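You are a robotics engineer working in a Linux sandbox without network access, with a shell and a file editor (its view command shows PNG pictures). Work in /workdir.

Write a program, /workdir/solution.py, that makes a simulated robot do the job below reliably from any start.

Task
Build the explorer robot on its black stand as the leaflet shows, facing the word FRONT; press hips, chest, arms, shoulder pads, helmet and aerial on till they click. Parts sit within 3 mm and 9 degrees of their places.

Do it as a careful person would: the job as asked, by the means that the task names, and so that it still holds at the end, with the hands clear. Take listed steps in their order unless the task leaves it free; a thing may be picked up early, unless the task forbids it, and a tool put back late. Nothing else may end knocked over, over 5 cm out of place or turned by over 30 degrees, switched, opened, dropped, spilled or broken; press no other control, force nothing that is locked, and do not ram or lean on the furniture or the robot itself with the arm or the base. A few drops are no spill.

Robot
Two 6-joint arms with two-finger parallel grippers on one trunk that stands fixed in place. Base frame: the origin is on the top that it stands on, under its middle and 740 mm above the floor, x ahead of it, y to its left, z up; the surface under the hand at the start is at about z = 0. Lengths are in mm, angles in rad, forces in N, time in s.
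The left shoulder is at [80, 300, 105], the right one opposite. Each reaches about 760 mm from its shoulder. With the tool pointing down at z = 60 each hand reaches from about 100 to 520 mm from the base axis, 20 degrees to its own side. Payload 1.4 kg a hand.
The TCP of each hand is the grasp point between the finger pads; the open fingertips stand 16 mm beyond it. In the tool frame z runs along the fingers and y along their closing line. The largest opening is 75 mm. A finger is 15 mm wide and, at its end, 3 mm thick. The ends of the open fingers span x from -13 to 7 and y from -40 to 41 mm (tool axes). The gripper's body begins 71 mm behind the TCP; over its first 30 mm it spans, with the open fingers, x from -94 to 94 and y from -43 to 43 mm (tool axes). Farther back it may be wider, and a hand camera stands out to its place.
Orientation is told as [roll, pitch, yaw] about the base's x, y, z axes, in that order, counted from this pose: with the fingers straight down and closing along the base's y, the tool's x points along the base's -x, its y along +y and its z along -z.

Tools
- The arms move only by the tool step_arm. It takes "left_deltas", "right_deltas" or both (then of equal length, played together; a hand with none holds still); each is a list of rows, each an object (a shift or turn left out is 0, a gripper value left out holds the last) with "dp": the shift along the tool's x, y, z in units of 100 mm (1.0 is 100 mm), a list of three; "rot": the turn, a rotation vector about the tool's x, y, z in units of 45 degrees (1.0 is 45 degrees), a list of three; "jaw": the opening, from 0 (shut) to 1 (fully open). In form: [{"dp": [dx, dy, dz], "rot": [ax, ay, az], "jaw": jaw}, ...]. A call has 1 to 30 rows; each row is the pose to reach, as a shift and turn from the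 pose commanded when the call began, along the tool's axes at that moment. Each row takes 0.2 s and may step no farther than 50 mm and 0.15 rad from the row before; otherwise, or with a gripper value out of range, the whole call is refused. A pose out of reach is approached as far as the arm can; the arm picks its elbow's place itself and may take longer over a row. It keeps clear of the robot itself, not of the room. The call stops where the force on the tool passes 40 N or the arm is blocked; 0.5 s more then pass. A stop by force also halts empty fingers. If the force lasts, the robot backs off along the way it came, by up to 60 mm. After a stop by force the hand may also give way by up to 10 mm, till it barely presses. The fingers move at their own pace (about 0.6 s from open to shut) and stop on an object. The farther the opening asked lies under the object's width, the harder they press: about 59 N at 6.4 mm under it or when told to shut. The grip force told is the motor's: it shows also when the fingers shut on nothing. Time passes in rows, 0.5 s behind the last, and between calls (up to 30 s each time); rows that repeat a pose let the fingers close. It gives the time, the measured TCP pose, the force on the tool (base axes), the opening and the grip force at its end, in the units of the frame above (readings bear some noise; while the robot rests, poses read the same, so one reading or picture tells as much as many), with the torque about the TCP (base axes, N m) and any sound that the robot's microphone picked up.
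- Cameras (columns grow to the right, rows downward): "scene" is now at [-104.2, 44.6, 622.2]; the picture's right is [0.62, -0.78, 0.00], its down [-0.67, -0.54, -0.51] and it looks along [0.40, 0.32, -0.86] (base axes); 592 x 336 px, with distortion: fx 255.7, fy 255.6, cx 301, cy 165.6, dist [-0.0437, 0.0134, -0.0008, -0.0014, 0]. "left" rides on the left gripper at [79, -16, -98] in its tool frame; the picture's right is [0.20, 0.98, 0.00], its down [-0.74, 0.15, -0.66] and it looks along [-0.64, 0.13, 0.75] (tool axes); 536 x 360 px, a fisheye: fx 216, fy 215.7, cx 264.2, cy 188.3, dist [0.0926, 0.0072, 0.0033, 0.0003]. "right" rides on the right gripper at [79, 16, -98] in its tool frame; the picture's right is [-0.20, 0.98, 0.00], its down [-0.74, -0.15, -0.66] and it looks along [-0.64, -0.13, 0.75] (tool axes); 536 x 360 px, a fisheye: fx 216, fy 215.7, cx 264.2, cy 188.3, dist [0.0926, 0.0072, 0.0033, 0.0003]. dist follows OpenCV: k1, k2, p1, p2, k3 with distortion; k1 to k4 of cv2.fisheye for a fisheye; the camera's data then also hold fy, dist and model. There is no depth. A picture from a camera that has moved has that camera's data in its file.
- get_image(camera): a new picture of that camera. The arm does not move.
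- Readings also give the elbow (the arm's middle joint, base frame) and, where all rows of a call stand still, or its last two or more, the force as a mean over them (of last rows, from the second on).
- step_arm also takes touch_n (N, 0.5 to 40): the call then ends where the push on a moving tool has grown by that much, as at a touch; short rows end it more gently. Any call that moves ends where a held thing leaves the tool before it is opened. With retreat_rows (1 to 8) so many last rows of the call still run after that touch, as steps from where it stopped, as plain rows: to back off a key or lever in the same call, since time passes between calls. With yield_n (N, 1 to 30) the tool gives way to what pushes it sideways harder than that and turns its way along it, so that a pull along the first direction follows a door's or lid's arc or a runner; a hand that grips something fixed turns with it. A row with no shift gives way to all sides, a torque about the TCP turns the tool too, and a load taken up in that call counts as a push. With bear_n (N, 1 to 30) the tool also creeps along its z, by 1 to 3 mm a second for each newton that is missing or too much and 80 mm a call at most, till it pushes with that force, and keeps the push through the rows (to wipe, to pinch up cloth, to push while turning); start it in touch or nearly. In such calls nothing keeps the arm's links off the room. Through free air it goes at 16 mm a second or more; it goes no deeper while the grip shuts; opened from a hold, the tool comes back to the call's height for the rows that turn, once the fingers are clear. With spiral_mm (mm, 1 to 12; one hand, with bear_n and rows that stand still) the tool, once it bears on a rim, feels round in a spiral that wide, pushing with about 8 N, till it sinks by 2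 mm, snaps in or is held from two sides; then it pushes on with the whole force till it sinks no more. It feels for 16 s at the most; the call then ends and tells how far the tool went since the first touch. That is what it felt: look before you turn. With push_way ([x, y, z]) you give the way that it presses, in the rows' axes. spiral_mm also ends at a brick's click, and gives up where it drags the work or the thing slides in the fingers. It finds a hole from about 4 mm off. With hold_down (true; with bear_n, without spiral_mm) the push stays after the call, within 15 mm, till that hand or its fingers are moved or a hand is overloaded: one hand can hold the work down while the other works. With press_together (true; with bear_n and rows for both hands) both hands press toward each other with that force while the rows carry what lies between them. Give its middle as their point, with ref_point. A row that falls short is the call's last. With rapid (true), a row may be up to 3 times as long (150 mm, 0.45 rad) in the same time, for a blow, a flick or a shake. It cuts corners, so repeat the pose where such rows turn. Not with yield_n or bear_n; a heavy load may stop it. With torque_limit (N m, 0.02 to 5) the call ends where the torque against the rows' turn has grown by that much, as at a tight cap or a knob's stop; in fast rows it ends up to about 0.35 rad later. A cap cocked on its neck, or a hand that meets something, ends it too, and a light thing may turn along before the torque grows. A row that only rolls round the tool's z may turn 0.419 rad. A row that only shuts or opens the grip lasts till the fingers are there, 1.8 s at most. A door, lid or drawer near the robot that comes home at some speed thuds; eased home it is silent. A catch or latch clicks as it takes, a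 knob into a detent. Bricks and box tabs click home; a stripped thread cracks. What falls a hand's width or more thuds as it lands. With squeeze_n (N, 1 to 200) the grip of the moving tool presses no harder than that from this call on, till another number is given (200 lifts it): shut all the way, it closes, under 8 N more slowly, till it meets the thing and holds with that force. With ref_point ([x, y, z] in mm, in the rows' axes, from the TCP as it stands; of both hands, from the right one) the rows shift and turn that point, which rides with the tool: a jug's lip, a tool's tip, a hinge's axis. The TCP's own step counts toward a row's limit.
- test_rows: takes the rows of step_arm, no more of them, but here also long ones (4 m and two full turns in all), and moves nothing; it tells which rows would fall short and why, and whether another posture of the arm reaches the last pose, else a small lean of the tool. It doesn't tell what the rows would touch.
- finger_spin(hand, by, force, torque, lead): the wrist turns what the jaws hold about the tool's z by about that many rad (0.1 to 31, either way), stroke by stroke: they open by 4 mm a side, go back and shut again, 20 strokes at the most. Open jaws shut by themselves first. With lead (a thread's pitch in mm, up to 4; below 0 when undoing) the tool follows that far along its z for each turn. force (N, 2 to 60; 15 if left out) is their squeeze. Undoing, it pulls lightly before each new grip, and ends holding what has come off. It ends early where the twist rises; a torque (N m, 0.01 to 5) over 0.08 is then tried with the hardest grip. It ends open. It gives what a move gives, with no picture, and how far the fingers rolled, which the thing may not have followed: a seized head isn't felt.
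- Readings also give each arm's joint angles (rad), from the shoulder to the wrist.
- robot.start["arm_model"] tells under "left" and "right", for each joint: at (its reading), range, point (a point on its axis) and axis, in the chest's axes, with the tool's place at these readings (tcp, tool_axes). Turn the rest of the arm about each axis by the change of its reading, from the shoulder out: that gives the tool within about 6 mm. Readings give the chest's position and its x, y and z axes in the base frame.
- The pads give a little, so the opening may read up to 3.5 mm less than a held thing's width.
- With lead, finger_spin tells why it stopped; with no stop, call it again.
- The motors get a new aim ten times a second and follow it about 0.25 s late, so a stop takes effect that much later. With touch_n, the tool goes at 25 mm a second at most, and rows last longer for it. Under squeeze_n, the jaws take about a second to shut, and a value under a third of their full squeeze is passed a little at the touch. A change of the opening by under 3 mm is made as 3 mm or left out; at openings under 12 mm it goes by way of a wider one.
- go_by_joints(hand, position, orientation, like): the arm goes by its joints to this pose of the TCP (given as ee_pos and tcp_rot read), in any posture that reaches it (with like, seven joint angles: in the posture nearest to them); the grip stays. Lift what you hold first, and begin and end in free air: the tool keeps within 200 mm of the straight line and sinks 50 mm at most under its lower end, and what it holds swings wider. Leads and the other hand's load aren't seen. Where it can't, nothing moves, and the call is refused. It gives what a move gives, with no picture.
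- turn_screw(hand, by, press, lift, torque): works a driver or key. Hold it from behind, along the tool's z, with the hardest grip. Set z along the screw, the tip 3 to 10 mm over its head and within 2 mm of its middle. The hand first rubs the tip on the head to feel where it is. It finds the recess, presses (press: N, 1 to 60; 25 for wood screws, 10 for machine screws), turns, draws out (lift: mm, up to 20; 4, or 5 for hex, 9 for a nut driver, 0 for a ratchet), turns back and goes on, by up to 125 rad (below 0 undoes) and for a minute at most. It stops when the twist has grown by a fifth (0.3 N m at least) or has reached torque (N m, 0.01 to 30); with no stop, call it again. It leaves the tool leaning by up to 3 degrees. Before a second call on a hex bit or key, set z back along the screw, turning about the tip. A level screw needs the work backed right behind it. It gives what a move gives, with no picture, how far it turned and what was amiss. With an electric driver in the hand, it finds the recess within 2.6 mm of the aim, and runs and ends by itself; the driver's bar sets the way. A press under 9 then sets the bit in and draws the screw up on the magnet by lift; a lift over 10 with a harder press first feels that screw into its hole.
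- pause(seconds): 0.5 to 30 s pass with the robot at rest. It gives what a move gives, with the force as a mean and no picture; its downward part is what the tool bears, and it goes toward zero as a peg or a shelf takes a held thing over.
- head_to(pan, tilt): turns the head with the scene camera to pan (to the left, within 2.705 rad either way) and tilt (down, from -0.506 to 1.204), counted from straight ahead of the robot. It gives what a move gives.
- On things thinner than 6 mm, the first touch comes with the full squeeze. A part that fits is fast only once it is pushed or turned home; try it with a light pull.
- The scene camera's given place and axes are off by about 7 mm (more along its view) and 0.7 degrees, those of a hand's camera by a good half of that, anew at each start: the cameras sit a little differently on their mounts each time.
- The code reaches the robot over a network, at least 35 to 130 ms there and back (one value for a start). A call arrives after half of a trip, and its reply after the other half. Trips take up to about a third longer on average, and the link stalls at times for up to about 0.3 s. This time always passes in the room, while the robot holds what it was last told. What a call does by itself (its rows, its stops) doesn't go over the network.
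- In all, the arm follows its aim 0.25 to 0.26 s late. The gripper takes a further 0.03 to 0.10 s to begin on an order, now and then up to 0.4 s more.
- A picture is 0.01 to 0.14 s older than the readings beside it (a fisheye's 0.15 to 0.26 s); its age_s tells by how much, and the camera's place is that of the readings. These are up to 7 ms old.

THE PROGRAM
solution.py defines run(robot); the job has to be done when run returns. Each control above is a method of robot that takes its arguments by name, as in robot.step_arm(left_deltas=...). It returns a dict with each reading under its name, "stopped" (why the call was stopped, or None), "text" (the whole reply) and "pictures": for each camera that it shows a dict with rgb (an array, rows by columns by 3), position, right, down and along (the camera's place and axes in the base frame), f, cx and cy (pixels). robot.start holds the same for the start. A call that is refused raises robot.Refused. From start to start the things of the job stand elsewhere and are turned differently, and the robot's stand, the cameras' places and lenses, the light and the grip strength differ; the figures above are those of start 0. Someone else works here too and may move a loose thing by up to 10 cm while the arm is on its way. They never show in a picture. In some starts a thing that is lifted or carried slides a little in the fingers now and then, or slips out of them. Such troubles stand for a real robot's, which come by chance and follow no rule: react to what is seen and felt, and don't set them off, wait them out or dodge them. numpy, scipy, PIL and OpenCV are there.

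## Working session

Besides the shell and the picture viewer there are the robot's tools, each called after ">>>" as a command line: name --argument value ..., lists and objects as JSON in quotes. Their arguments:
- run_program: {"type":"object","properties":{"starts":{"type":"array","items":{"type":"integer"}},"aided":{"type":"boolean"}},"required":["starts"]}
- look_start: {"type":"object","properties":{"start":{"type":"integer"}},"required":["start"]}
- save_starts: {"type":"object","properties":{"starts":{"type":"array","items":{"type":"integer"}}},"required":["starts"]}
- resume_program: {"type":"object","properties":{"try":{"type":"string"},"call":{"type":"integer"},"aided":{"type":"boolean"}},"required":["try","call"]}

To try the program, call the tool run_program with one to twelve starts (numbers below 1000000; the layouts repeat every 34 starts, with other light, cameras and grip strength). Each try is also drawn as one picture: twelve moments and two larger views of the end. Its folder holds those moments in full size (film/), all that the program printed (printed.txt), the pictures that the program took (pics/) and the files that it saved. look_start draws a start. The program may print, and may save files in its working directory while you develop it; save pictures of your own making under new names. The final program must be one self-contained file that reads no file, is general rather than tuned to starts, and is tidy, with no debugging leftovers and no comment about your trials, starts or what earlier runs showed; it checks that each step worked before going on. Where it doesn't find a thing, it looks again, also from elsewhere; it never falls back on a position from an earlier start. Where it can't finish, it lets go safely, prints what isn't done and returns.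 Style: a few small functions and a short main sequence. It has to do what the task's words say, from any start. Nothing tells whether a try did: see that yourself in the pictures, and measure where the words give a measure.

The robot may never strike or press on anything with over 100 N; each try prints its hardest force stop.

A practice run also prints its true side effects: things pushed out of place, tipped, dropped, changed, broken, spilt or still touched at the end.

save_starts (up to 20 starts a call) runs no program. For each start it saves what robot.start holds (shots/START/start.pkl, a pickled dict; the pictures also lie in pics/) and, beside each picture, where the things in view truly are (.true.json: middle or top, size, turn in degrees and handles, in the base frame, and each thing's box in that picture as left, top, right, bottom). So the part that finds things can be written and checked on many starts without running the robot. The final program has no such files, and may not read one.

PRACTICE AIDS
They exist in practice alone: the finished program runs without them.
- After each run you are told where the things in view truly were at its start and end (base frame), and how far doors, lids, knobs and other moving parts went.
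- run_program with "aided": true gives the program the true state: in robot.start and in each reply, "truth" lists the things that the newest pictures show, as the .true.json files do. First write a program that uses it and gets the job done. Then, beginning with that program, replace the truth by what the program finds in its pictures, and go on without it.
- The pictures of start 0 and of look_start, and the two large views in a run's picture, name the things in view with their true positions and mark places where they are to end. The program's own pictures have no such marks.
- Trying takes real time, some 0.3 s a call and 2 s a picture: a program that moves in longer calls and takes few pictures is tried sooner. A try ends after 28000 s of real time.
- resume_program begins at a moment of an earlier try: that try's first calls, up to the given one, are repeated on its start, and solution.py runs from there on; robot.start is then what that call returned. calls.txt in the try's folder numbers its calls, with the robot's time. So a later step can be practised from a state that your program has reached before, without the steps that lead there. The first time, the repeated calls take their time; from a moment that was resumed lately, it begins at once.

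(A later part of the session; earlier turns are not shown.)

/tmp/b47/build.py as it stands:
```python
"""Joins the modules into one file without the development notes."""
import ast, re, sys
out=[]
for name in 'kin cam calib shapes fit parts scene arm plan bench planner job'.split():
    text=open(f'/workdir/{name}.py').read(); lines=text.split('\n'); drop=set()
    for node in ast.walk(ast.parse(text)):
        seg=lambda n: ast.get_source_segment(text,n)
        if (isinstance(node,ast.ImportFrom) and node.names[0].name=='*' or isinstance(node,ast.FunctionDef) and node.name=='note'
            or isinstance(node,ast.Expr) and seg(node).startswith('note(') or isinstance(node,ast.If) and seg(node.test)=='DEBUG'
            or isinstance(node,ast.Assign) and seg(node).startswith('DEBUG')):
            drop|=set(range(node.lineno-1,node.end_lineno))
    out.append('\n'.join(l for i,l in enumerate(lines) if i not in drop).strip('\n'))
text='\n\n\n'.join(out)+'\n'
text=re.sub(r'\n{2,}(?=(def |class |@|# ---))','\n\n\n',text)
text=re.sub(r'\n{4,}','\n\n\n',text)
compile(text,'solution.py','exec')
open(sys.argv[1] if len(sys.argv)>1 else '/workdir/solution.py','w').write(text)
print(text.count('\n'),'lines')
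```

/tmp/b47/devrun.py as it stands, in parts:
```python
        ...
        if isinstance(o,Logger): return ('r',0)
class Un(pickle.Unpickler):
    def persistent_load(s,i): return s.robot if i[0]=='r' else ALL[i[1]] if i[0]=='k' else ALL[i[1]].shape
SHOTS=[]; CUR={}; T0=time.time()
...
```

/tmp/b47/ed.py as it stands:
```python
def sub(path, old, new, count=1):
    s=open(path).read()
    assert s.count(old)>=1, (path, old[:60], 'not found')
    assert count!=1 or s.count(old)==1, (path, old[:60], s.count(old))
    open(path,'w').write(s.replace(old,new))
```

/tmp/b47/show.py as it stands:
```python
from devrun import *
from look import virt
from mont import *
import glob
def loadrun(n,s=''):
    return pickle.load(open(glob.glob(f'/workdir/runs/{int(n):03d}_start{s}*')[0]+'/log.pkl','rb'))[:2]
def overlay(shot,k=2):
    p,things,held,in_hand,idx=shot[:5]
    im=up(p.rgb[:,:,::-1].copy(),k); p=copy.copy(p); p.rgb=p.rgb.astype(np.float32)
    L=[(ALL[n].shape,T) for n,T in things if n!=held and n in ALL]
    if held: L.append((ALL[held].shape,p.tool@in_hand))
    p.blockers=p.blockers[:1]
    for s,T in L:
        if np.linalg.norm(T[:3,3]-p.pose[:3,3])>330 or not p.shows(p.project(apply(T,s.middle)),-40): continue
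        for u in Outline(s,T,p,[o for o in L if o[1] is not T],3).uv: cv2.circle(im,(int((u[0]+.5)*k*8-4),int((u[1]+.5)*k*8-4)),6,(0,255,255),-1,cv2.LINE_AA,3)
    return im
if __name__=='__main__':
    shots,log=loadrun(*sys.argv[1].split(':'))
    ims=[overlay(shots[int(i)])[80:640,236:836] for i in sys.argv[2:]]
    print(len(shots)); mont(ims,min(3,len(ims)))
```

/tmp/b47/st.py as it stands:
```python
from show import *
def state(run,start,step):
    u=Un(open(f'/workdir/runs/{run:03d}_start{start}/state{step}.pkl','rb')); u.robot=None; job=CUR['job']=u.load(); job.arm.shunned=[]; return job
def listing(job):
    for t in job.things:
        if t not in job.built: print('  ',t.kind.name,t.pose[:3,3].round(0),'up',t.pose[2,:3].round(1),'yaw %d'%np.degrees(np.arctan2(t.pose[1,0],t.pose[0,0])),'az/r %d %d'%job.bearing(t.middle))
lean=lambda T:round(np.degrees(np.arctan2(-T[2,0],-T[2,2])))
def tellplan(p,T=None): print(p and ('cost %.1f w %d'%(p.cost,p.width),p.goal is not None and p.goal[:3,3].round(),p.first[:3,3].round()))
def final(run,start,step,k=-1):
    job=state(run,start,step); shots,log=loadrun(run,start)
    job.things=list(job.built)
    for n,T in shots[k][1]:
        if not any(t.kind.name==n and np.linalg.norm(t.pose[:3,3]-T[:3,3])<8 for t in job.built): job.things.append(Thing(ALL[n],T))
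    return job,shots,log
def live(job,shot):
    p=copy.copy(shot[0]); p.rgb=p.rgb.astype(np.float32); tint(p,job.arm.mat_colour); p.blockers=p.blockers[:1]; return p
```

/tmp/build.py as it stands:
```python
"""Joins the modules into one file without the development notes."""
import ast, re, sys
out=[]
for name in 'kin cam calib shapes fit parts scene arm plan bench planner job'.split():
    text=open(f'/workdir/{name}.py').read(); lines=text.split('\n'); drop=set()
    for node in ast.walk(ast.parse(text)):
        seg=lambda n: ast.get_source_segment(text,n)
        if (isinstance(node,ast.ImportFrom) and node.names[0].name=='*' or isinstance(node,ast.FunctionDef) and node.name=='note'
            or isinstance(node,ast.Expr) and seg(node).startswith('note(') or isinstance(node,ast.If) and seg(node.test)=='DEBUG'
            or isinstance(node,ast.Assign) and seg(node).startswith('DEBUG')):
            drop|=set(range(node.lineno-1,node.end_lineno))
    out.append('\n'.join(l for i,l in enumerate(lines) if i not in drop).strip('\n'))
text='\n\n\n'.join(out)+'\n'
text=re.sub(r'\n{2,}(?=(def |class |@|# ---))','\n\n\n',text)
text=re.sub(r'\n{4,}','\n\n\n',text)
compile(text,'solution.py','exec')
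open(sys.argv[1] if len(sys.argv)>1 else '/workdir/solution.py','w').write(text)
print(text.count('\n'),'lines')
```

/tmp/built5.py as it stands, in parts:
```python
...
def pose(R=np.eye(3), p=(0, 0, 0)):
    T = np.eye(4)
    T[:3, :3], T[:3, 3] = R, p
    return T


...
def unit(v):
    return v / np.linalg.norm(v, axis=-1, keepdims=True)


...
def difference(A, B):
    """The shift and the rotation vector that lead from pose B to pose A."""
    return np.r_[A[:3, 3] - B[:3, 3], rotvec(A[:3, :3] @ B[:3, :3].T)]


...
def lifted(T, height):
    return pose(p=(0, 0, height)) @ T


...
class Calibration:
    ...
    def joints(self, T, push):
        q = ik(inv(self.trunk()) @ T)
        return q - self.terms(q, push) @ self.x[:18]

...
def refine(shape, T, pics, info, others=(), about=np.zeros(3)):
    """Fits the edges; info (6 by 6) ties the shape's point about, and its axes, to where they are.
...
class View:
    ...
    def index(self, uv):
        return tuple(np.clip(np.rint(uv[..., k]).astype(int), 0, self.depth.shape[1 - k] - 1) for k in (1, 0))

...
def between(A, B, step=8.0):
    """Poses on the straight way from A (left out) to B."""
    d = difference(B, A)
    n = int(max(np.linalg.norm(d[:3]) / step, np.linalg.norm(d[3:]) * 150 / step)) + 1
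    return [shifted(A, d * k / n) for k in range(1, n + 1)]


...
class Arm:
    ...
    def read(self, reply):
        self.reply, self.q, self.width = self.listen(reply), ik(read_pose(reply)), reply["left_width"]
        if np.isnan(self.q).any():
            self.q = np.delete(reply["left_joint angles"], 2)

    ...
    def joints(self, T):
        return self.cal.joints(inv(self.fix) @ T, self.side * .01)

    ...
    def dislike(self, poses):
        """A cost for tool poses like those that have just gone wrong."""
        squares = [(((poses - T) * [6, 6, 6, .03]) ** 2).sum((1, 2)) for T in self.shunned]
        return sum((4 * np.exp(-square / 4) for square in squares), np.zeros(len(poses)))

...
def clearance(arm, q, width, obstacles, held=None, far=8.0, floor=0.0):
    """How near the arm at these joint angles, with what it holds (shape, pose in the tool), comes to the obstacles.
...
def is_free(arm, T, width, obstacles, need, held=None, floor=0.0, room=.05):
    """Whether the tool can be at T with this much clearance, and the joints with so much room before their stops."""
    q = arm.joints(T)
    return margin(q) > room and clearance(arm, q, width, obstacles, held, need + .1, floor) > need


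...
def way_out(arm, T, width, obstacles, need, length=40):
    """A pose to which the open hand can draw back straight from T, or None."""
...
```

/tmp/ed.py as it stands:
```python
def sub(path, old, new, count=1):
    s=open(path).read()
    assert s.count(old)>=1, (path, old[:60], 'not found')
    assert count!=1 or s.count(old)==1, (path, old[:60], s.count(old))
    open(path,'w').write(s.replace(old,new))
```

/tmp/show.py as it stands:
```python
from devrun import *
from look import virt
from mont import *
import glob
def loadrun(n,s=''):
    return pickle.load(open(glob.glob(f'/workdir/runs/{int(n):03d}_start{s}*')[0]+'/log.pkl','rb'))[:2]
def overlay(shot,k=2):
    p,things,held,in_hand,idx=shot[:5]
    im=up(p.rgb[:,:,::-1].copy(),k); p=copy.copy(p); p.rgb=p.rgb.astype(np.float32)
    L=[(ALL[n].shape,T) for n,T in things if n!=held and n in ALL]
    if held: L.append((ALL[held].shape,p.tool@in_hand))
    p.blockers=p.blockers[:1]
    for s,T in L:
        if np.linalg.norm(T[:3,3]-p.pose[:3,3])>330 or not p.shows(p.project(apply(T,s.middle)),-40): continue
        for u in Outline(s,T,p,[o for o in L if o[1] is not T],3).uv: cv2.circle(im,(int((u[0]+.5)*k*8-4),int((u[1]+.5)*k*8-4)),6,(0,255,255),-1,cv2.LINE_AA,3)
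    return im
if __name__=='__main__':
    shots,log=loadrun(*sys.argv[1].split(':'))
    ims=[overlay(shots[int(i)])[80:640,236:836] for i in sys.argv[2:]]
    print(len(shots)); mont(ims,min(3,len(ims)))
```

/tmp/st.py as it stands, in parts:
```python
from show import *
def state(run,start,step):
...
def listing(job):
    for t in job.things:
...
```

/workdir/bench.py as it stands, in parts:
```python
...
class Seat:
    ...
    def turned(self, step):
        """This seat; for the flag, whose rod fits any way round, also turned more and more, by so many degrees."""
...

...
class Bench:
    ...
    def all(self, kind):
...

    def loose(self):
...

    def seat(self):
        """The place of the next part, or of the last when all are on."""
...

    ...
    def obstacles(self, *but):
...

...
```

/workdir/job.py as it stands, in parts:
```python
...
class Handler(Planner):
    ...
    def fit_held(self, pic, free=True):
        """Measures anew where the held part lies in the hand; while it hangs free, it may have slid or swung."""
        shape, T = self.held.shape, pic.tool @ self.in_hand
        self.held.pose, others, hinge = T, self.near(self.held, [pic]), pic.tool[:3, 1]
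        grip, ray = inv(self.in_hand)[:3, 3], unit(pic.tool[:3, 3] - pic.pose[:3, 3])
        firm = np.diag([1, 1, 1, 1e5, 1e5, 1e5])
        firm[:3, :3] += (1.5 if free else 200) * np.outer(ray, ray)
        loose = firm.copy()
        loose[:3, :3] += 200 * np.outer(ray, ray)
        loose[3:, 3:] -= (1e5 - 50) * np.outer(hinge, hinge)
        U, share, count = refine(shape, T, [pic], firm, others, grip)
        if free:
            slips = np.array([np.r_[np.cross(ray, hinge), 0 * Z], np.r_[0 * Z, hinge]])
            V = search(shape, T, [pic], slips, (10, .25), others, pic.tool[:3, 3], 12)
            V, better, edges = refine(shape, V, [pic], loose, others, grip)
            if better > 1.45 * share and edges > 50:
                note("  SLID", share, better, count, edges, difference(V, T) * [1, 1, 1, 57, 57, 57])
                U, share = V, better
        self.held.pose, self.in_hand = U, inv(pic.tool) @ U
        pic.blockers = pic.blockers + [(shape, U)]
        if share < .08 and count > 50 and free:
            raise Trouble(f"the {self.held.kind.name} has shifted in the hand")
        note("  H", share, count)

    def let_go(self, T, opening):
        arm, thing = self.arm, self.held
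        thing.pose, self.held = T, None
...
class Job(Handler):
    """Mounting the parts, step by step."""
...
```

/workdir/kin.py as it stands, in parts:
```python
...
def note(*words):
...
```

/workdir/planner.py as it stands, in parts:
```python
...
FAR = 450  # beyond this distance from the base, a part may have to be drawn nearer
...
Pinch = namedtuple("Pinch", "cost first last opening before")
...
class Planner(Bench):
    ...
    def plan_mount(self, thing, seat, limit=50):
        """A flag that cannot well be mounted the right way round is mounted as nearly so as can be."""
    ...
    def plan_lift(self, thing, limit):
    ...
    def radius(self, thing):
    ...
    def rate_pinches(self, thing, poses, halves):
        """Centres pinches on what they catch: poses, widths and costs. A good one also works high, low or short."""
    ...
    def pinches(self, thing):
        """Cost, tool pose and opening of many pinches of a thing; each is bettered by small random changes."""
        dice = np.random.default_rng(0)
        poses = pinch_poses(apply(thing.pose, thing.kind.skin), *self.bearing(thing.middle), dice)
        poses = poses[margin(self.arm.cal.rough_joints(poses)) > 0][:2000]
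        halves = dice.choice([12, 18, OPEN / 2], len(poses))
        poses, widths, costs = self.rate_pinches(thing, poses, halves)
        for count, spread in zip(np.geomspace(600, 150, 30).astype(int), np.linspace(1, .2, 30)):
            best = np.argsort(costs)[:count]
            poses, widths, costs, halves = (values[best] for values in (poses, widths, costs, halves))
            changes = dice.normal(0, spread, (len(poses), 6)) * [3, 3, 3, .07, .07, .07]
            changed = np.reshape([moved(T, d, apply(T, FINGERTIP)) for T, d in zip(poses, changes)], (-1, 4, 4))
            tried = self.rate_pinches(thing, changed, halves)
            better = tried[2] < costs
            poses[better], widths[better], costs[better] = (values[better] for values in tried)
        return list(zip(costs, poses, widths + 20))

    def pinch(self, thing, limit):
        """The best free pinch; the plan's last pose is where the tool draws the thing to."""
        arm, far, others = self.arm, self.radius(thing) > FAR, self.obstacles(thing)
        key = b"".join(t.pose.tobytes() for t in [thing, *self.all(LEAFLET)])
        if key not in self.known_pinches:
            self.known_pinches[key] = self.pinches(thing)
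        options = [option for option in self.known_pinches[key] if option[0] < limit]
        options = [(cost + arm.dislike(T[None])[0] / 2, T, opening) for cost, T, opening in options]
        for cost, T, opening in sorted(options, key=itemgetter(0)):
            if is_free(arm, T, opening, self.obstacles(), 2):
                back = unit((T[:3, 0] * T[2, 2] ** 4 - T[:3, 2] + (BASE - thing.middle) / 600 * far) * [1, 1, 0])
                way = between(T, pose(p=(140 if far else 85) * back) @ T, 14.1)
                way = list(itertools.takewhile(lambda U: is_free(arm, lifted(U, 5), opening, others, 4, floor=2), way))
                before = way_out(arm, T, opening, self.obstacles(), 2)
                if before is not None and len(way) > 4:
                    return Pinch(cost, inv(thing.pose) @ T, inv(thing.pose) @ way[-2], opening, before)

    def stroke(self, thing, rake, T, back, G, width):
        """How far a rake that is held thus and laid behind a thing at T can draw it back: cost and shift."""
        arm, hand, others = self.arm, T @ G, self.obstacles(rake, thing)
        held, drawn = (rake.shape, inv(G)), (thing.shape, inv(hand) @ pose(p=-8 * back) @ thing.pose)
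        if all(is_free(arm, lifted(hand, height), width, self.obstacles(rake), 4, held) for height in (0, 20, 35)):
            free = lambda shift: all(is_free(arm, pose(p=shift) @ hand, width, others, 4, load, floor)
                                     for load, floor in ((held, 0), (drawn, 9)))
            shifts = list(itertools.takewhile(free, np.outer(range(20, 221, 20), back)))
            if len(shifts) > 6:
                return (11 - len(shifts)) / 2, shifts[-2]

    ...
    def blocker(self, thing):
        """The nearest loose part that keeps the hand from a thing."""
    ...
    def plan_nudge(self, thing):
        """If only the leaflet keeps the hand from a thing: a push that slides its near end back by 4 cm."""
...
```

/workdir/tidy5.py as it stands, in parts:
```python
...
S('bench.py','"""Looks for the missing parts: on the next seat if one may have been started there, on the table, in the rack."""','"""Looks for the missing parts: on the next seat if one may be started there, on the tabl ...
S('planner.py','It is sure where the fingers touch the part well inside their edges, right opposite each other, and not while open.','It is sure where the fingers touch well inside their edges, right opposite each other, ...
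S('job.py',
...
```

```bash
cd /workdir && export OMP_NUM_THREADS=1 OPENBLAS_NUM_THREADS=1 TOL=0.3; (python3 replay.py /tmp/built5.py 66 47 > /tmp/rp47.txt 2>&1 & python3 replay.py /tmp/built5.py 66 68 > /tmp/rp68.txt 2>&1 ; wait); cat /tmp/rp47.txt /tmp/rp68.txt; cat dryall.sh
```

```text
step 2: the boot is not where it was
rows differ 92
rows differ 165
rows differ 236
66 47 DIVERGED ('call 246: go_by_joints vs get_image, 6 vs 0', False) of 733 ['complete', 'build', 'look_ahead', 'fetch', 'drag', 'travel', 'take_over', 'call']
the explorer robot is built
66 68 same 635 of 635 cpu 206
#!/bin/bash
# dry planner on the given RUN:start list; output in /tmp/dry
export OMP_NUM_THREADS=1 OPENBLAS_NUM_THREADS=1
printf '%s\n' "$@" | xargs -P2 -I{} bash -c '( time python3 /workdir/t99.py {} ) > /tmp/dry/{}.txt 2>&1'
```

```bash
cd /workdir && python3 - <<'E'
from ed import sub
sub('job.py','''                U, share = V, better
        self.held.pose, self.in_hand = U, inv(pic.tool) @ U
''','''                U, share = V, better
        if free and self.held.kind not in (TANK, LANTERN, FLAG):
            firm[3:, 3:] = 300 * np.eye(3)
            V, better, edges = refine(shape, refine(shape, U, [pic], firm, others, grip)[0], [pic], firm, others, grip)
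            if better > 1.15 * share and edges > 50 and np.linalg.norm(difference(V, U)[3:]) > np.radians(2):
                note("  TURNED", share, better, difference(V, U) * [1, 1, 1, 57, 57, 57])
                U, share = V, better
        self.held.pose, self.in_hand = U, inv(pic.tool) @ U
''')
sub('job.py','it may have slid or swung."""','it may have slid, swung or turned."""')
sub('job.py','"""Measures anew where the held part lies in the hand; while it hangs free,','"""Measures anew where the held part lies in the hand; if it hangs free,')
sub('devrun.py','''class Un(pickle.Unpickler):
''','''Job.known_pinches={}; Job.nudged=False; Job.mended=Job.given_up=0; Job.doing=[]
class Un(pickle.Unpickler):
''')
E
cat t99.py; grep -n "def \|class " t10.py; ./dryall.sh 57:25 57:26; tail -n 30 /tmp/dry/57:25.txt | cut -c1-200
```

```text
"""dry planner from the state 0 of a run: t99.py RUN:start [step]"""
from st import *
import t10
from t10 import Dry
t10.V='-v' in sys.argv
def poke_cost(job,thing):
    arm, corner = job.arm, np.array([FINGER[0][2], 0, FINGER[0][0]])
    top = thing.pose @ pose(p=thing.shape.high * Z)
    for h in (0,180,90,270):
        poses = np.array([top @ pose(tool(h, lean)) @ pose(p=-corner) for lean in range(0, 73, 6)])
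        c=comfort(arm, poses) + comfort(arm, lifted(poses, 25))
        print('    poke',h,c.round(1),[round(clearance(arm, arm.joints(lifted(T, 15)), 16, job.obstacles()),1) if k<np.inf else None for T,k in zip(poses,c)])
if __name__=='__main__':
    run,start=map(int,sys.argv[1].split(':')); first=int(sys.argv[2]) if len(sys.argv)>2 and sys.argv[2]!='-v' else 0
    job=state(run,start,first); job.__class__=Dry
    if os.environ.get('OFF'):
        d=float(os.environ['OFF'])-job.arm.cal.x[3]; job.arm.cal.x[3]+=d; job.arm.cal.x[18]+=300*d
    print('stand',job.all(STAND)[0].pose[:3,3],job.bearing(job.all(STAND)[0].middle)); listing(job)
    for step in range(first,20):
        try:
            job.build()

        except Trouble as e:
            print('  FAIL',step,repr(e)); s=job.seat(); t=[t for t in job.loose() if t.kind is s.kind][0]; t.pose=s.at(); job.built.append(t)
4:class Dry(Job):
5:    def move(s,thing,goal,rest):
7:    def drag(s,thing):
10:    def rake(s,thing,rake):
15:    def nudge(s,start,end,goal):
17:    def mount(s,thing,seat):
25:def dry(n):
   shin [310. 155.  -0.] up [-0.  0.  1.] yaw -143 az/r -29 288
   backpack [238. 100.  -0.] up [0. 0. 1.] yaw -104 az/r -48 268
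   hips [494. 486.   0.] up [ 0. -0.  1.] yaw -128 az/r 22 475
   helmet [688. 586.   0.] up [0. 0. 1.] yaw -114 az/r 23 693
   left arm [168.  78.  -0.] up [-0.  0.  1.] yaw -127 az/r -68 232
   rack [228. -45.   0.] up [-0. -0.  1.] yaw 44 az/r -64 383
   tank [281. -27.   0.] up [-0.  0.  1.] yaw -137 az/r -56 394
   aerial [822. 333.   0.] up [-0. -0.  1.] yaw -118 az/r 1 766
   right arm [671. 410.   0.] up [-0.  0.  1.] yaw -164 az/r 11 633
   chest [696. 285.   0.] up [0. 0. 1.] yaw -128 az/r -2 648
   flag [251. -68.   4.] up [-0.1 -0.   1. ] yaw -136 az/r -64 418
   lantern [206. -23.   4.] up [0. 0. 1.] yaw -137 az/r -65 353
   6 rake r 693 cost 5.5 by 140
   6 move helmet [308. 536.] up [0. 0. 1.] cost 0.1 w 32 lean 32 32
   6 move waist [349. 402.] up [0. 0. 1.] cost 1.4 w 26 lean 28 28
   6 move right arm [320. 129.] up [0. 0. 1.] cost 1.2 w 18 lean 44 44
   6 drag chest r 648 cost 8.5 tilt 0.57 w 49 tip z 33
   6 move chest [416. 569.] up [0. 0. 1.] cost 1.1 w 38 lean 36 36
   6 drag aerial r 766 cost 12.8 tilt 0.86 w 5 tip z 21
   6 drag aerial r 669 cost 1.8 tilt -0.42 w 5 tip z 15
   6 move aerial [332. 315.] up [0. 0. 1.] cost 3.8 w 16 lean 36 36
   10 move left arm [480. 504.] up [0. 0. 1.] cost 1.1 w 35 lean 28 28
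   12 move shoulder pad [448. 437.] up [0. 0. 1.] cost 3.6 w 28 lean 28 28
   17 move aerial [316. 390.] up [0. 0. 1.] cost 2.2 w 16 lean 20 20
   17 aerial cost 9.9 w 16 lean 48 at [ 6. -0. 20.] rel 0 yaw 45
     flag turn 0 rel -150 cost 4.2 [ 1. -1. 79.]

real	0m58.209s
user	0m57.272s
sys	0m0.441s
```

```bash
cd /workdir && rm -f /tmp/dry/*; ./dryall.sh 51:0 40:5 52:9 51:10 40:11 52:12 52:13 52:14 53:15 53:16 53:17 53:18 57:19 56:54 54:21 56:22 56:23 56:24; grep -c . /tmp/dry/*.txt | tr '\n' ' '; grep -E "FAIL|Error|Traceback" /tmp/dry/*.txt; ls -d runs/*_start{1,2,3,4,6,7}/state0.pkl
```

```text
Still running in the background as job /tmp/bash_jobs.1000/9b3a2c6c6d17 (pid 18969).
```

```bash
cd /workdir && cat /tmp/bash_jobs.1000/9b3a2c6c6d17/stdout /tmp/bash_jobs.1000/9b3a2c6c6d17/stderr; ./dryall.sh 57:27 57:28 57:29 57:30 57:31 57:32 57:33 60:57 60:58 60:59 60:60 60:66 66:145 66:68;  grep -E "FAIL|Error|Traceback" /tmp/dry/*.txt
```

```text
/tmp/dry/40:11.txt:35 /tmp/dry/40:5.txt:39 /tmp/dry/51:0.txt:35 /tmp/dry/51:10.txt:37 /tmp/dry/52:12.txt:38 /tmp/dry/52:13.txt:35 /tmp/dry/52:14.txt:36 /tmp/dry/52:9.txt:36 /tmp/dry/53:15.txt:36 /tmp/dry/53:16.txt:38 /tmp/dry/53:17.txt:38 /tmp/dry/53:18.txt:36 /tmp/dry/54:21.txt:36 /tmp/dry/56:22.txt:37 /tmp/dry/56:23.txt:39 /tmp/dry/56:24.txt:40 /tmp/dry/56:54.txt:36 /tmp/dry/57:19.txt:35 /tmp/dry/54:21.txt:  FAIL 3 Trouble('the shin cannot be brought to its place')
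runs/017_start3/state0.pkl
runs/018_start7/state0.pkl
runs/020_start2/state0.pkl
runs/020_start3/state0.pkl
runs/020_start4/state0.pkl
runs/021_start2/state0.pkl
runs/021_start3/state0.pkl
runs/021_start4/state0.pkl
runs/033_start1/state0.pkl
runs/033_start3/state0.pkl
ls: cannot access 'runs/*_start6/state0.pkl': No such file or directory
/tmp/dry/54:21.txt:  FAIL 3 Trouble('the shin cannot be brought to its place')
```

```bash
cd /workdir && cat /tmp/dry/54:21.txt | cut -c1-160; grep -vE "^ " runs/054_start21/printed.txt | cut -c1-120 | head -30
```

```text
stand [413.858 240.981   0.   ] (np.float64(-7.801288019469879), np.float64(358.37246194815924))
   stand [414. 241.   0.] up [ 0. -0.  1.] yaw -136 az/r -7 358
   leaflet [589.  62.  -0.] up [-0. -0.  1.] yaw -130 az/r -22 583
   boot [242. 277.   0.] up [-0. -0.  1.] yaw -154 az/r -4 181
   boot [473. 371.   0.] up [-0. -0.  1.] yaw -136 az/r 11 415
   shin [503. 210.   0.] up [-0.  0.  1.] yaw -105 az/r -10 452
   aerial [741. 277.   0.] up [-0. -0.  1.] yaw -159 az/r 0 682
   shoulder pad [209. 162.  -0.] up [-0.  0.  1.] yaw -131 az/r -41 205
   shin [296. 162.   0.] up [-0.  0.  1.] yaw -159 az/r -28 274
   thigh [362.  81.   0.] up [0. 0. 1.] yaw -95 az/r -34 375
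   tank [333.  49.   0.] up [-0.  0.  1.] yaw -132 az/r -41 373
   hips [374. 484.   0.] up [0. 0. 1.] yaw -166 az/r 31 365
   thigh [535. 309.   0.] up [-0. -0.  1.] yaw -159 az/r 2 476
   backpack [244. 120.   0.] up [0. 0. 1.] yaw -128 az/r -42 259
   tank [296.  87.   0.] up [ 0. -0.  1.] yaw -135 az/r -40 320
   waist [561. 409.   0.] up [ 0. -0.  1.] yaw -132 az/r 13 514
   left arm [159.  83.  -0.] up [-0.  0.  1.] yaw -125 az/r -68 228
   shoulder pad [207.  37.   0.] up [-0.  0.  1.] yaw -169 az/r -59 303
   rack [199. -45.  -0.] up [-0.  0.  1.] yaw 43 az/r -66 374
   helmet [585. 528.   0.] up [-0.  0.  1.] yaw -145 az/r 24 573
   chest [620. 371.   0.] up [-0.  0.  1.] yaw -150 az/r 7 570
   right arm [518. 555.   0.] up [-0. -0.  1.] yaw -125 az/r 32 525
   flag [222. -69.   4.] up [-0.1  0.   1. ] yaw -137 az/r -66 410
   lantern [177. -22.   4.] up [ 0. -0.  1.] yaw -131 az/r -68 345
  FAIL 3 Trouble('the shin cannot be brought to its place')
   6 move helmet [330. 347.] up [0. 0. 1.] cost 4.1 w 32 lean 32 32
   6 move chest [260. 495.] up [0. 0. 1.] cost 0.8 w 38 lean 32 32
   6 drag aerial r 683 cost 10.5 tilt -0.68 w 6 tip z 20
   6 move aerial [280. 210.] up [0. 0. 1.] cost 1.5 w 16 lean 28 28
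   10 move left arm [457. 479.] up [0. 0. 1.] cost 1.1 w 35 lean 28 28
   12 move shoulder pad [401. 466.] up [0. 0. 1.] cost 1.7 w 20 lean 32 32
   17 aerial cost 9.4 w 16 lean 44 at [ 6. -0. 20.] rel 0 yaw 44
     flag turn 0 rel -150 cost 3.7 [ 1. -1. 79.]

real	1m5.806s
user	1m4.288s
sys	0m0.371s
found 23 missing [] []
0 boot (call 26) wall 46 cpu 32
1 boot (call 44) wall 73 cpu 37
2 shin (call 64) wall 96 cpu 42
3 shin (call 82) wall 120 cpu 46
found 23 missing [] [('shin', 503.0, 210.0, [-0.0, 0.0, 1.0])]
found 23 missing [] [('shin', 425.0, 113.0, [0.0, 0.0, 1.0])]
4 thigh (call 125) wall 199 cpu 78
5 thigh (call 145) wall 227 cpu 84
6 hips (call 164) wall 251 cpu 88
found 23 missing [] [('aerial', 740.0, 277.0, [0.0, 0.0, 1.0])]
found 23 missing [] [('aerial', 740.0, 276.0, [-0.0, -0.0, 1.0])]
found 23 missing [] [('aerial', 741.0, 276.0, [-0.0, -0.0, 1.0])]
found 23 missing [] [('aerial', 741.0, 276.0, [-0.0, -0.0, 1.0])]
found 23 missing [] [('aerial', 741.0, 276.0, [-0.0, -0.0, 1.0])]
found 23 missing [] [('aerial', 741.0, 276.0, [-0.0, -0.0, 1.0])]
7 waist (call 277) wall 401 cpu 136
found 23 missing [] [('aerial', 741.0, 276.0, [-0.0, -0.0, 1.0])]
step 8: the aerial is out of reach

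found 23 missing [] []
found 23 missing [] [('aerial', 740.0, 276.0, [-0.0, -0.0, 1.0])]
found 23 missing [] [('aerial', 740.0, 281.0, [-0.0, -0.0, 1.0])]
found 23 missing [] [('aerial', 740.0, 281.0, [-0.0, -0.0, 1.0])]
found 23 missing [] [('aerial', 739.0, 281.0, [-0.0, -0.0, 1.0])]
found 23 missing [] [('aerial', 739.0, 281.0, [-0.0, -0.0, 1.0])]
found 23 missing [] [('aerial', 690.0, 278.0, [-0.0, -0.0, 1.0])]
found 23 missing [] [('aerial', 690.0, 278.0, [-0.0, -0.0, 1.0])]
found 23 missing [] [('aerial', 571.0, 327.0, [-0.0, -0.0, 1.0])]
8 chest (call 419) wall 591 cpu 203
```

```bash
cd /workdir && ./pr.sh 054 '^3 ' 21 '^4 ' | cut -c1-170 | head -24; cat > t129.py <<'E'
from st import *
from t10 import Dry
job=state(54,21,3)
t=[t for t in job.loose() if t.kind is SHIN][0]; print(t.pose[:3,3],job.radius(t))
P=job.pinches(t); print(np.sort([p[0] for p in P])[[0,5,20,50,100,-1]])
free=[(round(c,1),round(clearance(job.arm,job.arm.joints(T),o,job.obstacles()),1)) for c,T,o in sorted(P,key=lambda p:p[0])]
print(free[:150:5]); print([f for f in free if f[1]>2][:20])
print('pinch',job.pinch(t,14),job.pinch(t,25))
print('lift',[ (p:=job.plan_lift(t,l)) and p.cost for l in (14,25,45)], 'mount',(p:=job.plan_mount(t,job.seat(),50)) and p.cost,'nudge',job.plan_nudge(t),'blocker',job.blocker(t))
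E
python3 t129.py | cut -c1-700
```

```text
[502.74  209.929   0.   ] 450.8675780964357
[0.222 0.482 1.04  1.658 2.372 3.534]
[(np.float64(0.2), np.float64(-5.3)), (np.float64(0.5), np.float64(2.5)), (np.float64(0.7), np.float64(-4.9)), (np.float64(0.9), np.float64(-4.6)), (np.float64(1.0), np.float64(3.0)), (np.float64(1.2), np.float64(-4.5)), (np.float64(1.3), np.float64(1.5)), (np.float64(1.4), np.float64(-3.9)), (np.float64(1.5), np.float64(6.1)), (np.float64(1.6), 8.0), (np.float64(1.7), np.float64(6.4)), (np.float64(1.7), np.float64(6.5)), (np.float64(1.7), np.float64(-12.8)), (np.float64(1.8), 8.0), (np.float64(1.9), np.float64(-0.9)), (np.float64(2.1), 8.0), (np.float64(2.2), np.float64(-3.4)), (np.float64(2.2), np.float64(1.1)), (np.float64(2.3), np.float64(7.7)), (np.float64(2.3), 8.0), (np.float64(2.4), 
[(np.float64(0.5), np.float64(2.5)), (np.float64(0.5), np.float64(2.6)), (np.float64(1.0), np.float64(6.8)), (np.float64(1.0), np.float64(3.0)), (np.float64(1.1), 8.0), (np.float64(1.1), 8.0), (np.float64(1.2), np.float64(7.7)), (np.float64(1.2), np.float64(6.3)), (np.float64(1.3), 8.0), (np.float64(1.3), 8.0), (np.float64(1.4), 8.0), (np.float64(1.4), 8.0), (np.float64(1.5), np.float64(7.7)), (np.float64(1.5), np.float64(6.1)), (np.float64(1.5), np.float64(7.8)), (np.float64(1.6), 8.0), (np.float64(1.6), np.float64(3.9)), (np.float64(1.6), 8.0), (np.float64(1.6), 8.0), (np.float64(1.6), 8.0)]
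pinch None None
lift [None, None, None] mount None nudge (array([[ -0.726,   0.321,   0.609, 624.443],
       [  0.246,   0.947,  -0.206, 276.08 ],
       [ -0.643,   0.   ,  -0.766,  36.905],
       [  0.   ,   0.   ,   0.   ,   1.   ]]), array([[ -0.726,   0.321,   0.609, 675.892],
       [  0.246,   0.947,  -0.206, 244.201],
       [ -0.643,   0.   ,  -0.766,  36.904],
       [  0.   ,   0.   ,   0.   ,   1.   ]]), array([[ -0.745,   0.667,   0.   , 597.724],
       [ -0.667,  -0.745,  -0.   ,  53.044],
       [ -0.   ,  -0.   ,   1.   ,  -0.004],
       [  0.   ,   0.   ,   0.   ,   1.   ]])) blocker Nonels: cannot access '/workdir/runs/044_start21*': No such file or directory
sed: can't read /printed.txt: No such file or directory
```

```bash
cd /workdir && sed -n '/^3 /,/^4 /p' runs/054_start21/printed.txt | cut -c1-170 | head -16; cat > t129.py <<'E'
from st import *
for step in (3,):
  job=state(54,21,step); arm=job.arm
  thing=[t for t in job.loose() if t.kind is SHIN][0]; others=job.obstacles(thing)
  P=sorted(job.pinches(thing),key=lambda p:p[0]); n=0
  for cost,T,opening in P:
    if is_free(arm,T,opening,job.obstacles(),2):
        out=[]
        for far in (1,0):
          back = unit((T[:3, 0] * T[2, 2] ** 4 - T[:3, 2] + (BASE - thing.middle) / 600 * far) * [1, 1, 0])
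          out+=['az %d'%np.degrees(np.arctan2(back[1],back[0])),[len(list(itertools.takewhile(lambda U: is_free(arm, lifted(U, 5), opening, others, 4, floor=2), between(T, pose(p=140*rz(a)@back) @ T, 14.1)))) for a in (-.9,-.45,0,.45,.9)]]
        n+=1
        if n%4==0: print('%.1f'%cost,'z',T[:3,2].round(1),way_out(arm, T, opening, job.obstacles(), 2) is not None,*out)
E
python3 t129.py | cut -c1-200
```

```text
3 shin (call 82) wall 120 cpu 46
found 23 missing [] [('shin', 503.0, 210.0, [-0.0, 0.0, 1.0])]
  crept [-0.82  0.9  -1.11]
  pinch shin 5.65 tilt -0.0 tip z 17.0 37.290146 39.5 by 126.0 miss [-0.82  0.4  -1.32]
  carried 39.5 9.4 [0.03 0.18 0.83]
found 23 missing [] [('shin', 425.0, 113.0, [0.0, 0.0, 1.0])]
  plan 3.419248 w 28 lean 32.0
  seen shin 0.17 [ 0.28 -0.33 -0.   -0.    0.   -1.68]
   short [ 1.43  1.9  -0.6 ]
   short [ 1.33  1.61 -0.69]
  gripped -1.0 share 0.24 in hand [-0.11 -0.32  0.97 -0.1   0.05 -1.08]
  H 0.23 212.6
  S 0.25 186.5 [ 0.09  0.08 -0.06] at [-0.77  1.69 22.07] rot [-0.32  0.5  -0.02]
  H 0.22 211.6
  S 0.22 204.2 [-0.14  0.04 -0.34] at [ 1.38 -2.27  4.99] rot [-0.54  0.34  0.22]
  engaged [-0.08  1.7  -6.15] [  0.52   1.62 -13.56] [-1.  -1.   0.1]
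1.0 z [ 0.1 -0.1 -1. ] True az 165 [5, 3, 3, 3, 10] az 163 [5, 4, 3, 3, 10]
1.2 z [ 0. -0. -1.] True az -133 [0, 0, 0, 0, 3] az -92 [0, 0, 4, 3, 2]
1.4 z [ 0. -0. -1.] True az -164 [0, 1, 2, 10, 10] az -145 [1, 1, 9, 10, 5]
1.6 z [ 0.1  0.  -1. ] True az 116 [7, 3, 1, 1, 2] az 77 [5, 6, 6, 1, 1]
1.6 z [-0.  -0.2 -1. ] True az -151 [1, 1, 1, 3, 7] az -108 [1, 2, 9, 4, 3]
1.7 z [ 0.2 -0.  -1. ] True az -150 [0, 0, 0, 0, 5] az -121 [0, 0, 0, 5, 3]
1.7 z [ 0.1 -0.1 -1. ] True az 131 [5, 1, 1, 1, 1] az 105 [6, 5, 1, 1, 1]
1.8 z [ 0.1 -0.  -1. ] True az 130 [4, 1, 1, 2, 2] az 103 [6, 5, 1, 1, 2]
1.9 z [ 0.1  0.1 -1. ] True az 128 [5, 1, 1, 1, 2] az 88 [7, 6, 2, 1, 1]
2.1 z [ 0.  0. -1.] True az -151 [1, 1, 2, 10, 6] az -123 [1, 2, 10, 5, 3]
2.2 z [ 0.1 -0.  -1. ] True az -169 [0, 0, 0, 1, 10] az -154 [0, 0, 0, 10, 5]
2.3 z [ 0. -0. -1.] False az -178 [5, 2, 2, 5, 10] az -169 [4, 2, 3, 10, 7]
2.3 z [ 0.  -0.1 -1. ] False az 153 [10, 4, 4, 4, 10] az 142 [4, 4, 3, 4, 6]
2.4 z [ 0.2 -0.2 -1. ] True az 122 [0, 0, 0, 0, 1] az 90 [10, 0, 0, 0, 0]
2.6 z [ 0.1  0.  -1. ] True az 174 [5, 3, 3, 5, 10] az 178 [5, 3, 3, 5, 10]
2.6 z [ 0.2  0.4 -0.9] True az -143 [0, 0, 3, 9, 3] az -109 [0, 10, 5, 2, 2]
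3.1 z [ 0. -0. -1.] True az 115 [7, 1, 0, 0, 0] az 78 [4, 6, 1, 0, 0]
3.2 z [ 0.1  0.1 -1. ] True az -156 [0, 0, 1, 10, 6] az -134 [0, 1, 10, 7, 3]
3.3 z [-0.  0. -1.] True az 107 [5, 0, 0, 0, 0] az 65 [3, 6, 10, 0, 0]
3.5 z [-0.  -0.1 -1. ] True az -142 [0, 0, 1, 5, 5] az -102 [1, 2, 6, 3, 3]
```

```bash
cd /workdir && python3 - <<'E'
from ed import sub
t=open('planner.py').read()
a,b=t.index('    def pinch(self'),t.index('    def stroke')
t=t[:a]+'''    def pinch(self, thing, limit):
        """The best free pinch; the plan's last pose is where the tool draws the thing to, straight back if it can."""
        arm, far, others = self.arm, self.radius(thing) > FAR, self.obstacles(thing)
        key = b"".join(t.pose.tobytes() for t in [thing, *self.all(LEAFLET)])
        if key not in self.known_pinches:
            self.known_pinches[key] = self.pinches(thing)
        options = [option for option in self.known_pinches[key] if option[0] < limit]
        options = [(cost + arm.dislike(T[None])[0] / 2, T, opening) for cost, T, opening in options
                   if is_free(arm, T, opening, self.obstacles(), 2)]
        options = [(cost + 8 * abs(swerve), T, opening, swerve)
                   for cost, T, opening in options for swerve in (0, .45, -.45, .9, -.9)]
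        for cost, T, opening, swerve in sorted(options, key=itemgetter(0)):
            back = unit((T[:3, 0] * T[2, 2] ** 4 - T[:3, 2] + (BASE - thing.middle) / 600 * far) * [1, 1, 0])
            way = between(T, pose(p=(140 if far else 85) * rz(swerve) @ back) @ T, 14.1)
            way = list(itertools.takewhile(lambda U: is_free(arm, lifted(U, 5), opening, others, 4, floor=2), way))
            before = way_out(arm, T, opening, self.obstacles(), 2) if len(way) > 4 else None
            if before is not None:
                return Pinch(cost, inv(thing.pose) @ T, inv(thing.pose) @ way[-2], opening, before)

'''+t[b:]
open('planner.py','w').write(t)
sub('planner.py','''        poses, widths, costs = self.rate_pinches(thing, poses, halves)
''','''        poses, widths, costs = self.rate_pinches(thing, poses, halves)
        rough = [(costs[k], poses[k], widths[k] + 20) for k in np.argsort(costs)[:150]]
''')
sub('planner.py','return list(zip(costs, poses, widths + 20))','return list(zip(costs, poses, widths + 20)) + rough')
sub('planner.py','"""Cost, tool pose and opening of many pinches of a thing; each is bettered by small random changes."""','"""Cost, tool pose and opening of many pinches of a thing, before and after bettering by random changes."""')
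E
cp -r /tmp/dry /tmp/dry_old; ./dryall.sh 54:21 57:26 66:145 66:68 52:13 56:22; for f in 54:21 57:26 66:145 66:68 52:13 56:22; do echo == $f; diff /tmp/dry_old/$f.txt /tmp/dry/$f.txt | grep '^[<>]' | grep -v "user\|sys" | cut -c1-120; done
```

```text
== 54:21
<   FAIL 3 Trouble('the shin cannot be brought to its place')
>    3 drag shin r 452 cost 4.0 tilt -0.00 w 25 tip z 29
>    3 drag shin r 390 cost 7.9 tilt 0.01 w 25 tip z 25
<    6 move chest [260. 495.] up [0. 0. 1.] cost 0.8 w 38 lean 32 32
<    6 drag aerial r 683 cost 10.5 tilt -0.68 w 6 tip z 20
<    6 move aerial [280. 210.] up [0. 0. 1.] cost 1.5 w 16 lean 28 28
<    10 move left arm [457. 479.] up [0. 0. 1.] cost 1.1 w 35 lean 28 28
<    12 move shoulder pad [401. 466.] up [0. 0. 1.] cost 1.7 w 20 lean 32 32
<    17 aerial cost 9.4 w 16 lean 44 at [ 6. -0. 20.] rel 0 yaw 44
>    9 drag aerial r 683 cost 9.8 tilt -0.73 w 5 tip z 19
>    9 move aerial [401. 466.] up [0. 0. 1.] cost 0.9 w 16 lean 32 32
>    10 move left arm [418. 606.] up [0. 0. 1.] cost 1.1 w 35 lean 28 28
>    12 move shoulder pad [229. 415.] up [0. 0. 1.] cost 2.5 w 20 lean 20 20
>    17 aerial cost 8.6 w 16 lean 44 at [ 6. -0. 20.] rel 0 yaw 44
< real	1m5.806s
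> real	1m2.637s
== 57:26
== 66:145
< real	1m13.560s
> real	1m18.637s
== 66:68
< real	0m49.394s
> real	0m47.777s
== 52:13
<    12 move shoulder pad [267. 478.] up [0. 0. 1.] cost 27.0 w 20 lean -36 -36
>    12 drag shoulder pad r 102 cost 31.9 tilt 0.12 w 28 tip z 8
< real	1m40.231s
> real	0m59.885s
== 56:22
< real	0m55.766s
> real	0m49.891sdiff: /tmp/dry_old/57:26.txt: No such file or directory
```

```bash
cd /workdir && python3 - <<'E'
from ed import sub
sub('planner.py','''        options = [option for option in self.known_pinches[key] if option[0] < limit]
        options = [(cost + arm.dislike(T[None])[0] / 2, T, opening) for cost, T, opening in options
                   if is_free(arm, T, opening, self.obstacles(), 2)]
        options = [(cost + 8 * abs(swerve), T, opening, swerve)
                   for cost, T, opening in options for swerve in (0, .45, -.45, .9, -.9)]
''','''        options = [(cost + 8 * abs(swerve) + arm.dislike(T[None])[0] / 2, T, opening, swerve)
                   for cost, T, opening in self.known_pinches[key]
                   if cost < limit and is_free(arm, T, opening, self.obstacles(), 2)
                   for swerve in (0, .45, -.45, .9, -.9) if cost + 8 * abs(swerve) < limit]
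''')
E
./dryall.sh 52:13 54:21; for f in 52:13 54:21; do echo == $f; grep -E "^ +[0-9]+ |FAIL" /tmp/dry/$f.txt | cut -c1-120; done; python3 build.py; awk 'length>120' solution.py; python3 - <<'E'
import ast,re
t=open('/workdir/solution.py').read(); tree=ast.parse(t)
names=[n.name for n in ast.walk(tree) if isinstance(n,(ast.FunctionDef,ast.ClassDef))]+[x.id for n in tree.body if isinstance(n,ast.Assign) for x in ast.walk(n) if isinstance(x,ast.Name) and isinstance(x.ctx,ast.Store)]
print('unused',[n for n in names if len(re.findall(r'\b'+n+r'\b',t))<2])
for f in ast.walk(tree):
    if isinstance(f,ast.FunctionDef):
        st={x.id for x in ast.walk(f) if isinstance(x,ast.Name) and isinstance(x.ctx,ast.Store)}|{a.arg for a in f.args.args}; ld={x.id for x in ast.walk(f) if isinstance(x,ast.Name) and isinstance(x.ctx,ast.Load)}
        if st-ld-{'_','self'}: print(f.name,st-ld-{'_','self'})
print([l for l in t.split('\n') if ';' in l and '"""' not in l and '#' not in l])
E
```

```text
== 52:13
   9 rake r 666 cost 6.3 by 200
   9 move helmet [374. 449.] up [0. 0. 1.] cost 0.1 w 32 lean 28 28
   9 drag aerial r 727 cost 7.3 tilt -0.70 w 5 tip z 18
   9 move aerial [338. 343.] up [0. 0. 1.] cost 9.6 w 16 lean 44 44
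   10 move left arm [417. 605.] up [0. 0. 1.] cost 1.1 w 35 lean 28 28
   12 move shoulder pad [267. 478.] up [0. 0. 1.] cost 27.0 w 20 lean -36 -36
   17 aerial cost 9.1 w 16 lean 44 at [ 6. -0. 20.] rel 0 yaw 46
== 54:21
   3 drag shin r 452 cost 4.0 tilt -0.00 w 25 tip z 29
   3 drag shin r 390 cost 7.9 tilt 0.01 w 25 tip z 25
   6 move helmet [330. 347.] up [0. 0. 1.] cost 4.1 w 32 lean 32 32
   9 drag aerial r 683 cost 9.8 tilt -0.73 w 5 tip z 19
   9 move aerial [401. 466.] up [0. 0. 1.] cost 0.9 w 16 lean 32 32
   10 move left arm [418. 606.] up [0. 0. 1.] cost 1.1 w 35 lean 28 28
   12 move shoulder pad [229. 415.] up [0. 0. 1.] cost 2.5 w 20 lean 20 20
   17 aerial cost 8.6 w 16 lean 44 at [ 6. -0. 20.] rel 0 yaw 44
2550 lines
unused []
['the part and mounts it; a part that is far off, hemmed in or lying is first brought to a handy place. The part is slid']
```

```bash
cd /workdir && tar czf /tmp/bk_067.tgz *.py *.sh; python3 -c "
import random
r=random.Random(2024); s=[r.randrange(1000,999999) for _ in range(40)]
print([(n,n%34) for n in s])"
```

```text
[(493925, 7), (191532, 10), (764640, 14), (607446, 2), (319506, 8), (210926, 24), (931399, 3), (759660, 32), (431009, 25), (794999, 11), (752424, 4), (796476, 26), (279104, 32), (560080, 32), (258075, 15), (668049, 17), (853053, 27), (771957, 21), (523506, 8), (372376, 8), (437073, 3), (553944, 16), (764110, 28), (646557, 13), (229722, 18), (325564, 14), (571249, 15), (739260, 32), (347280, 4), (545578, 14), (79299, 11), (767886, 30), (812989, 15), (910223, 9), (217407, 11), (723702, 12), (790148, 22), (764036, 22), (492292, 6), (970587, 23)]
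```

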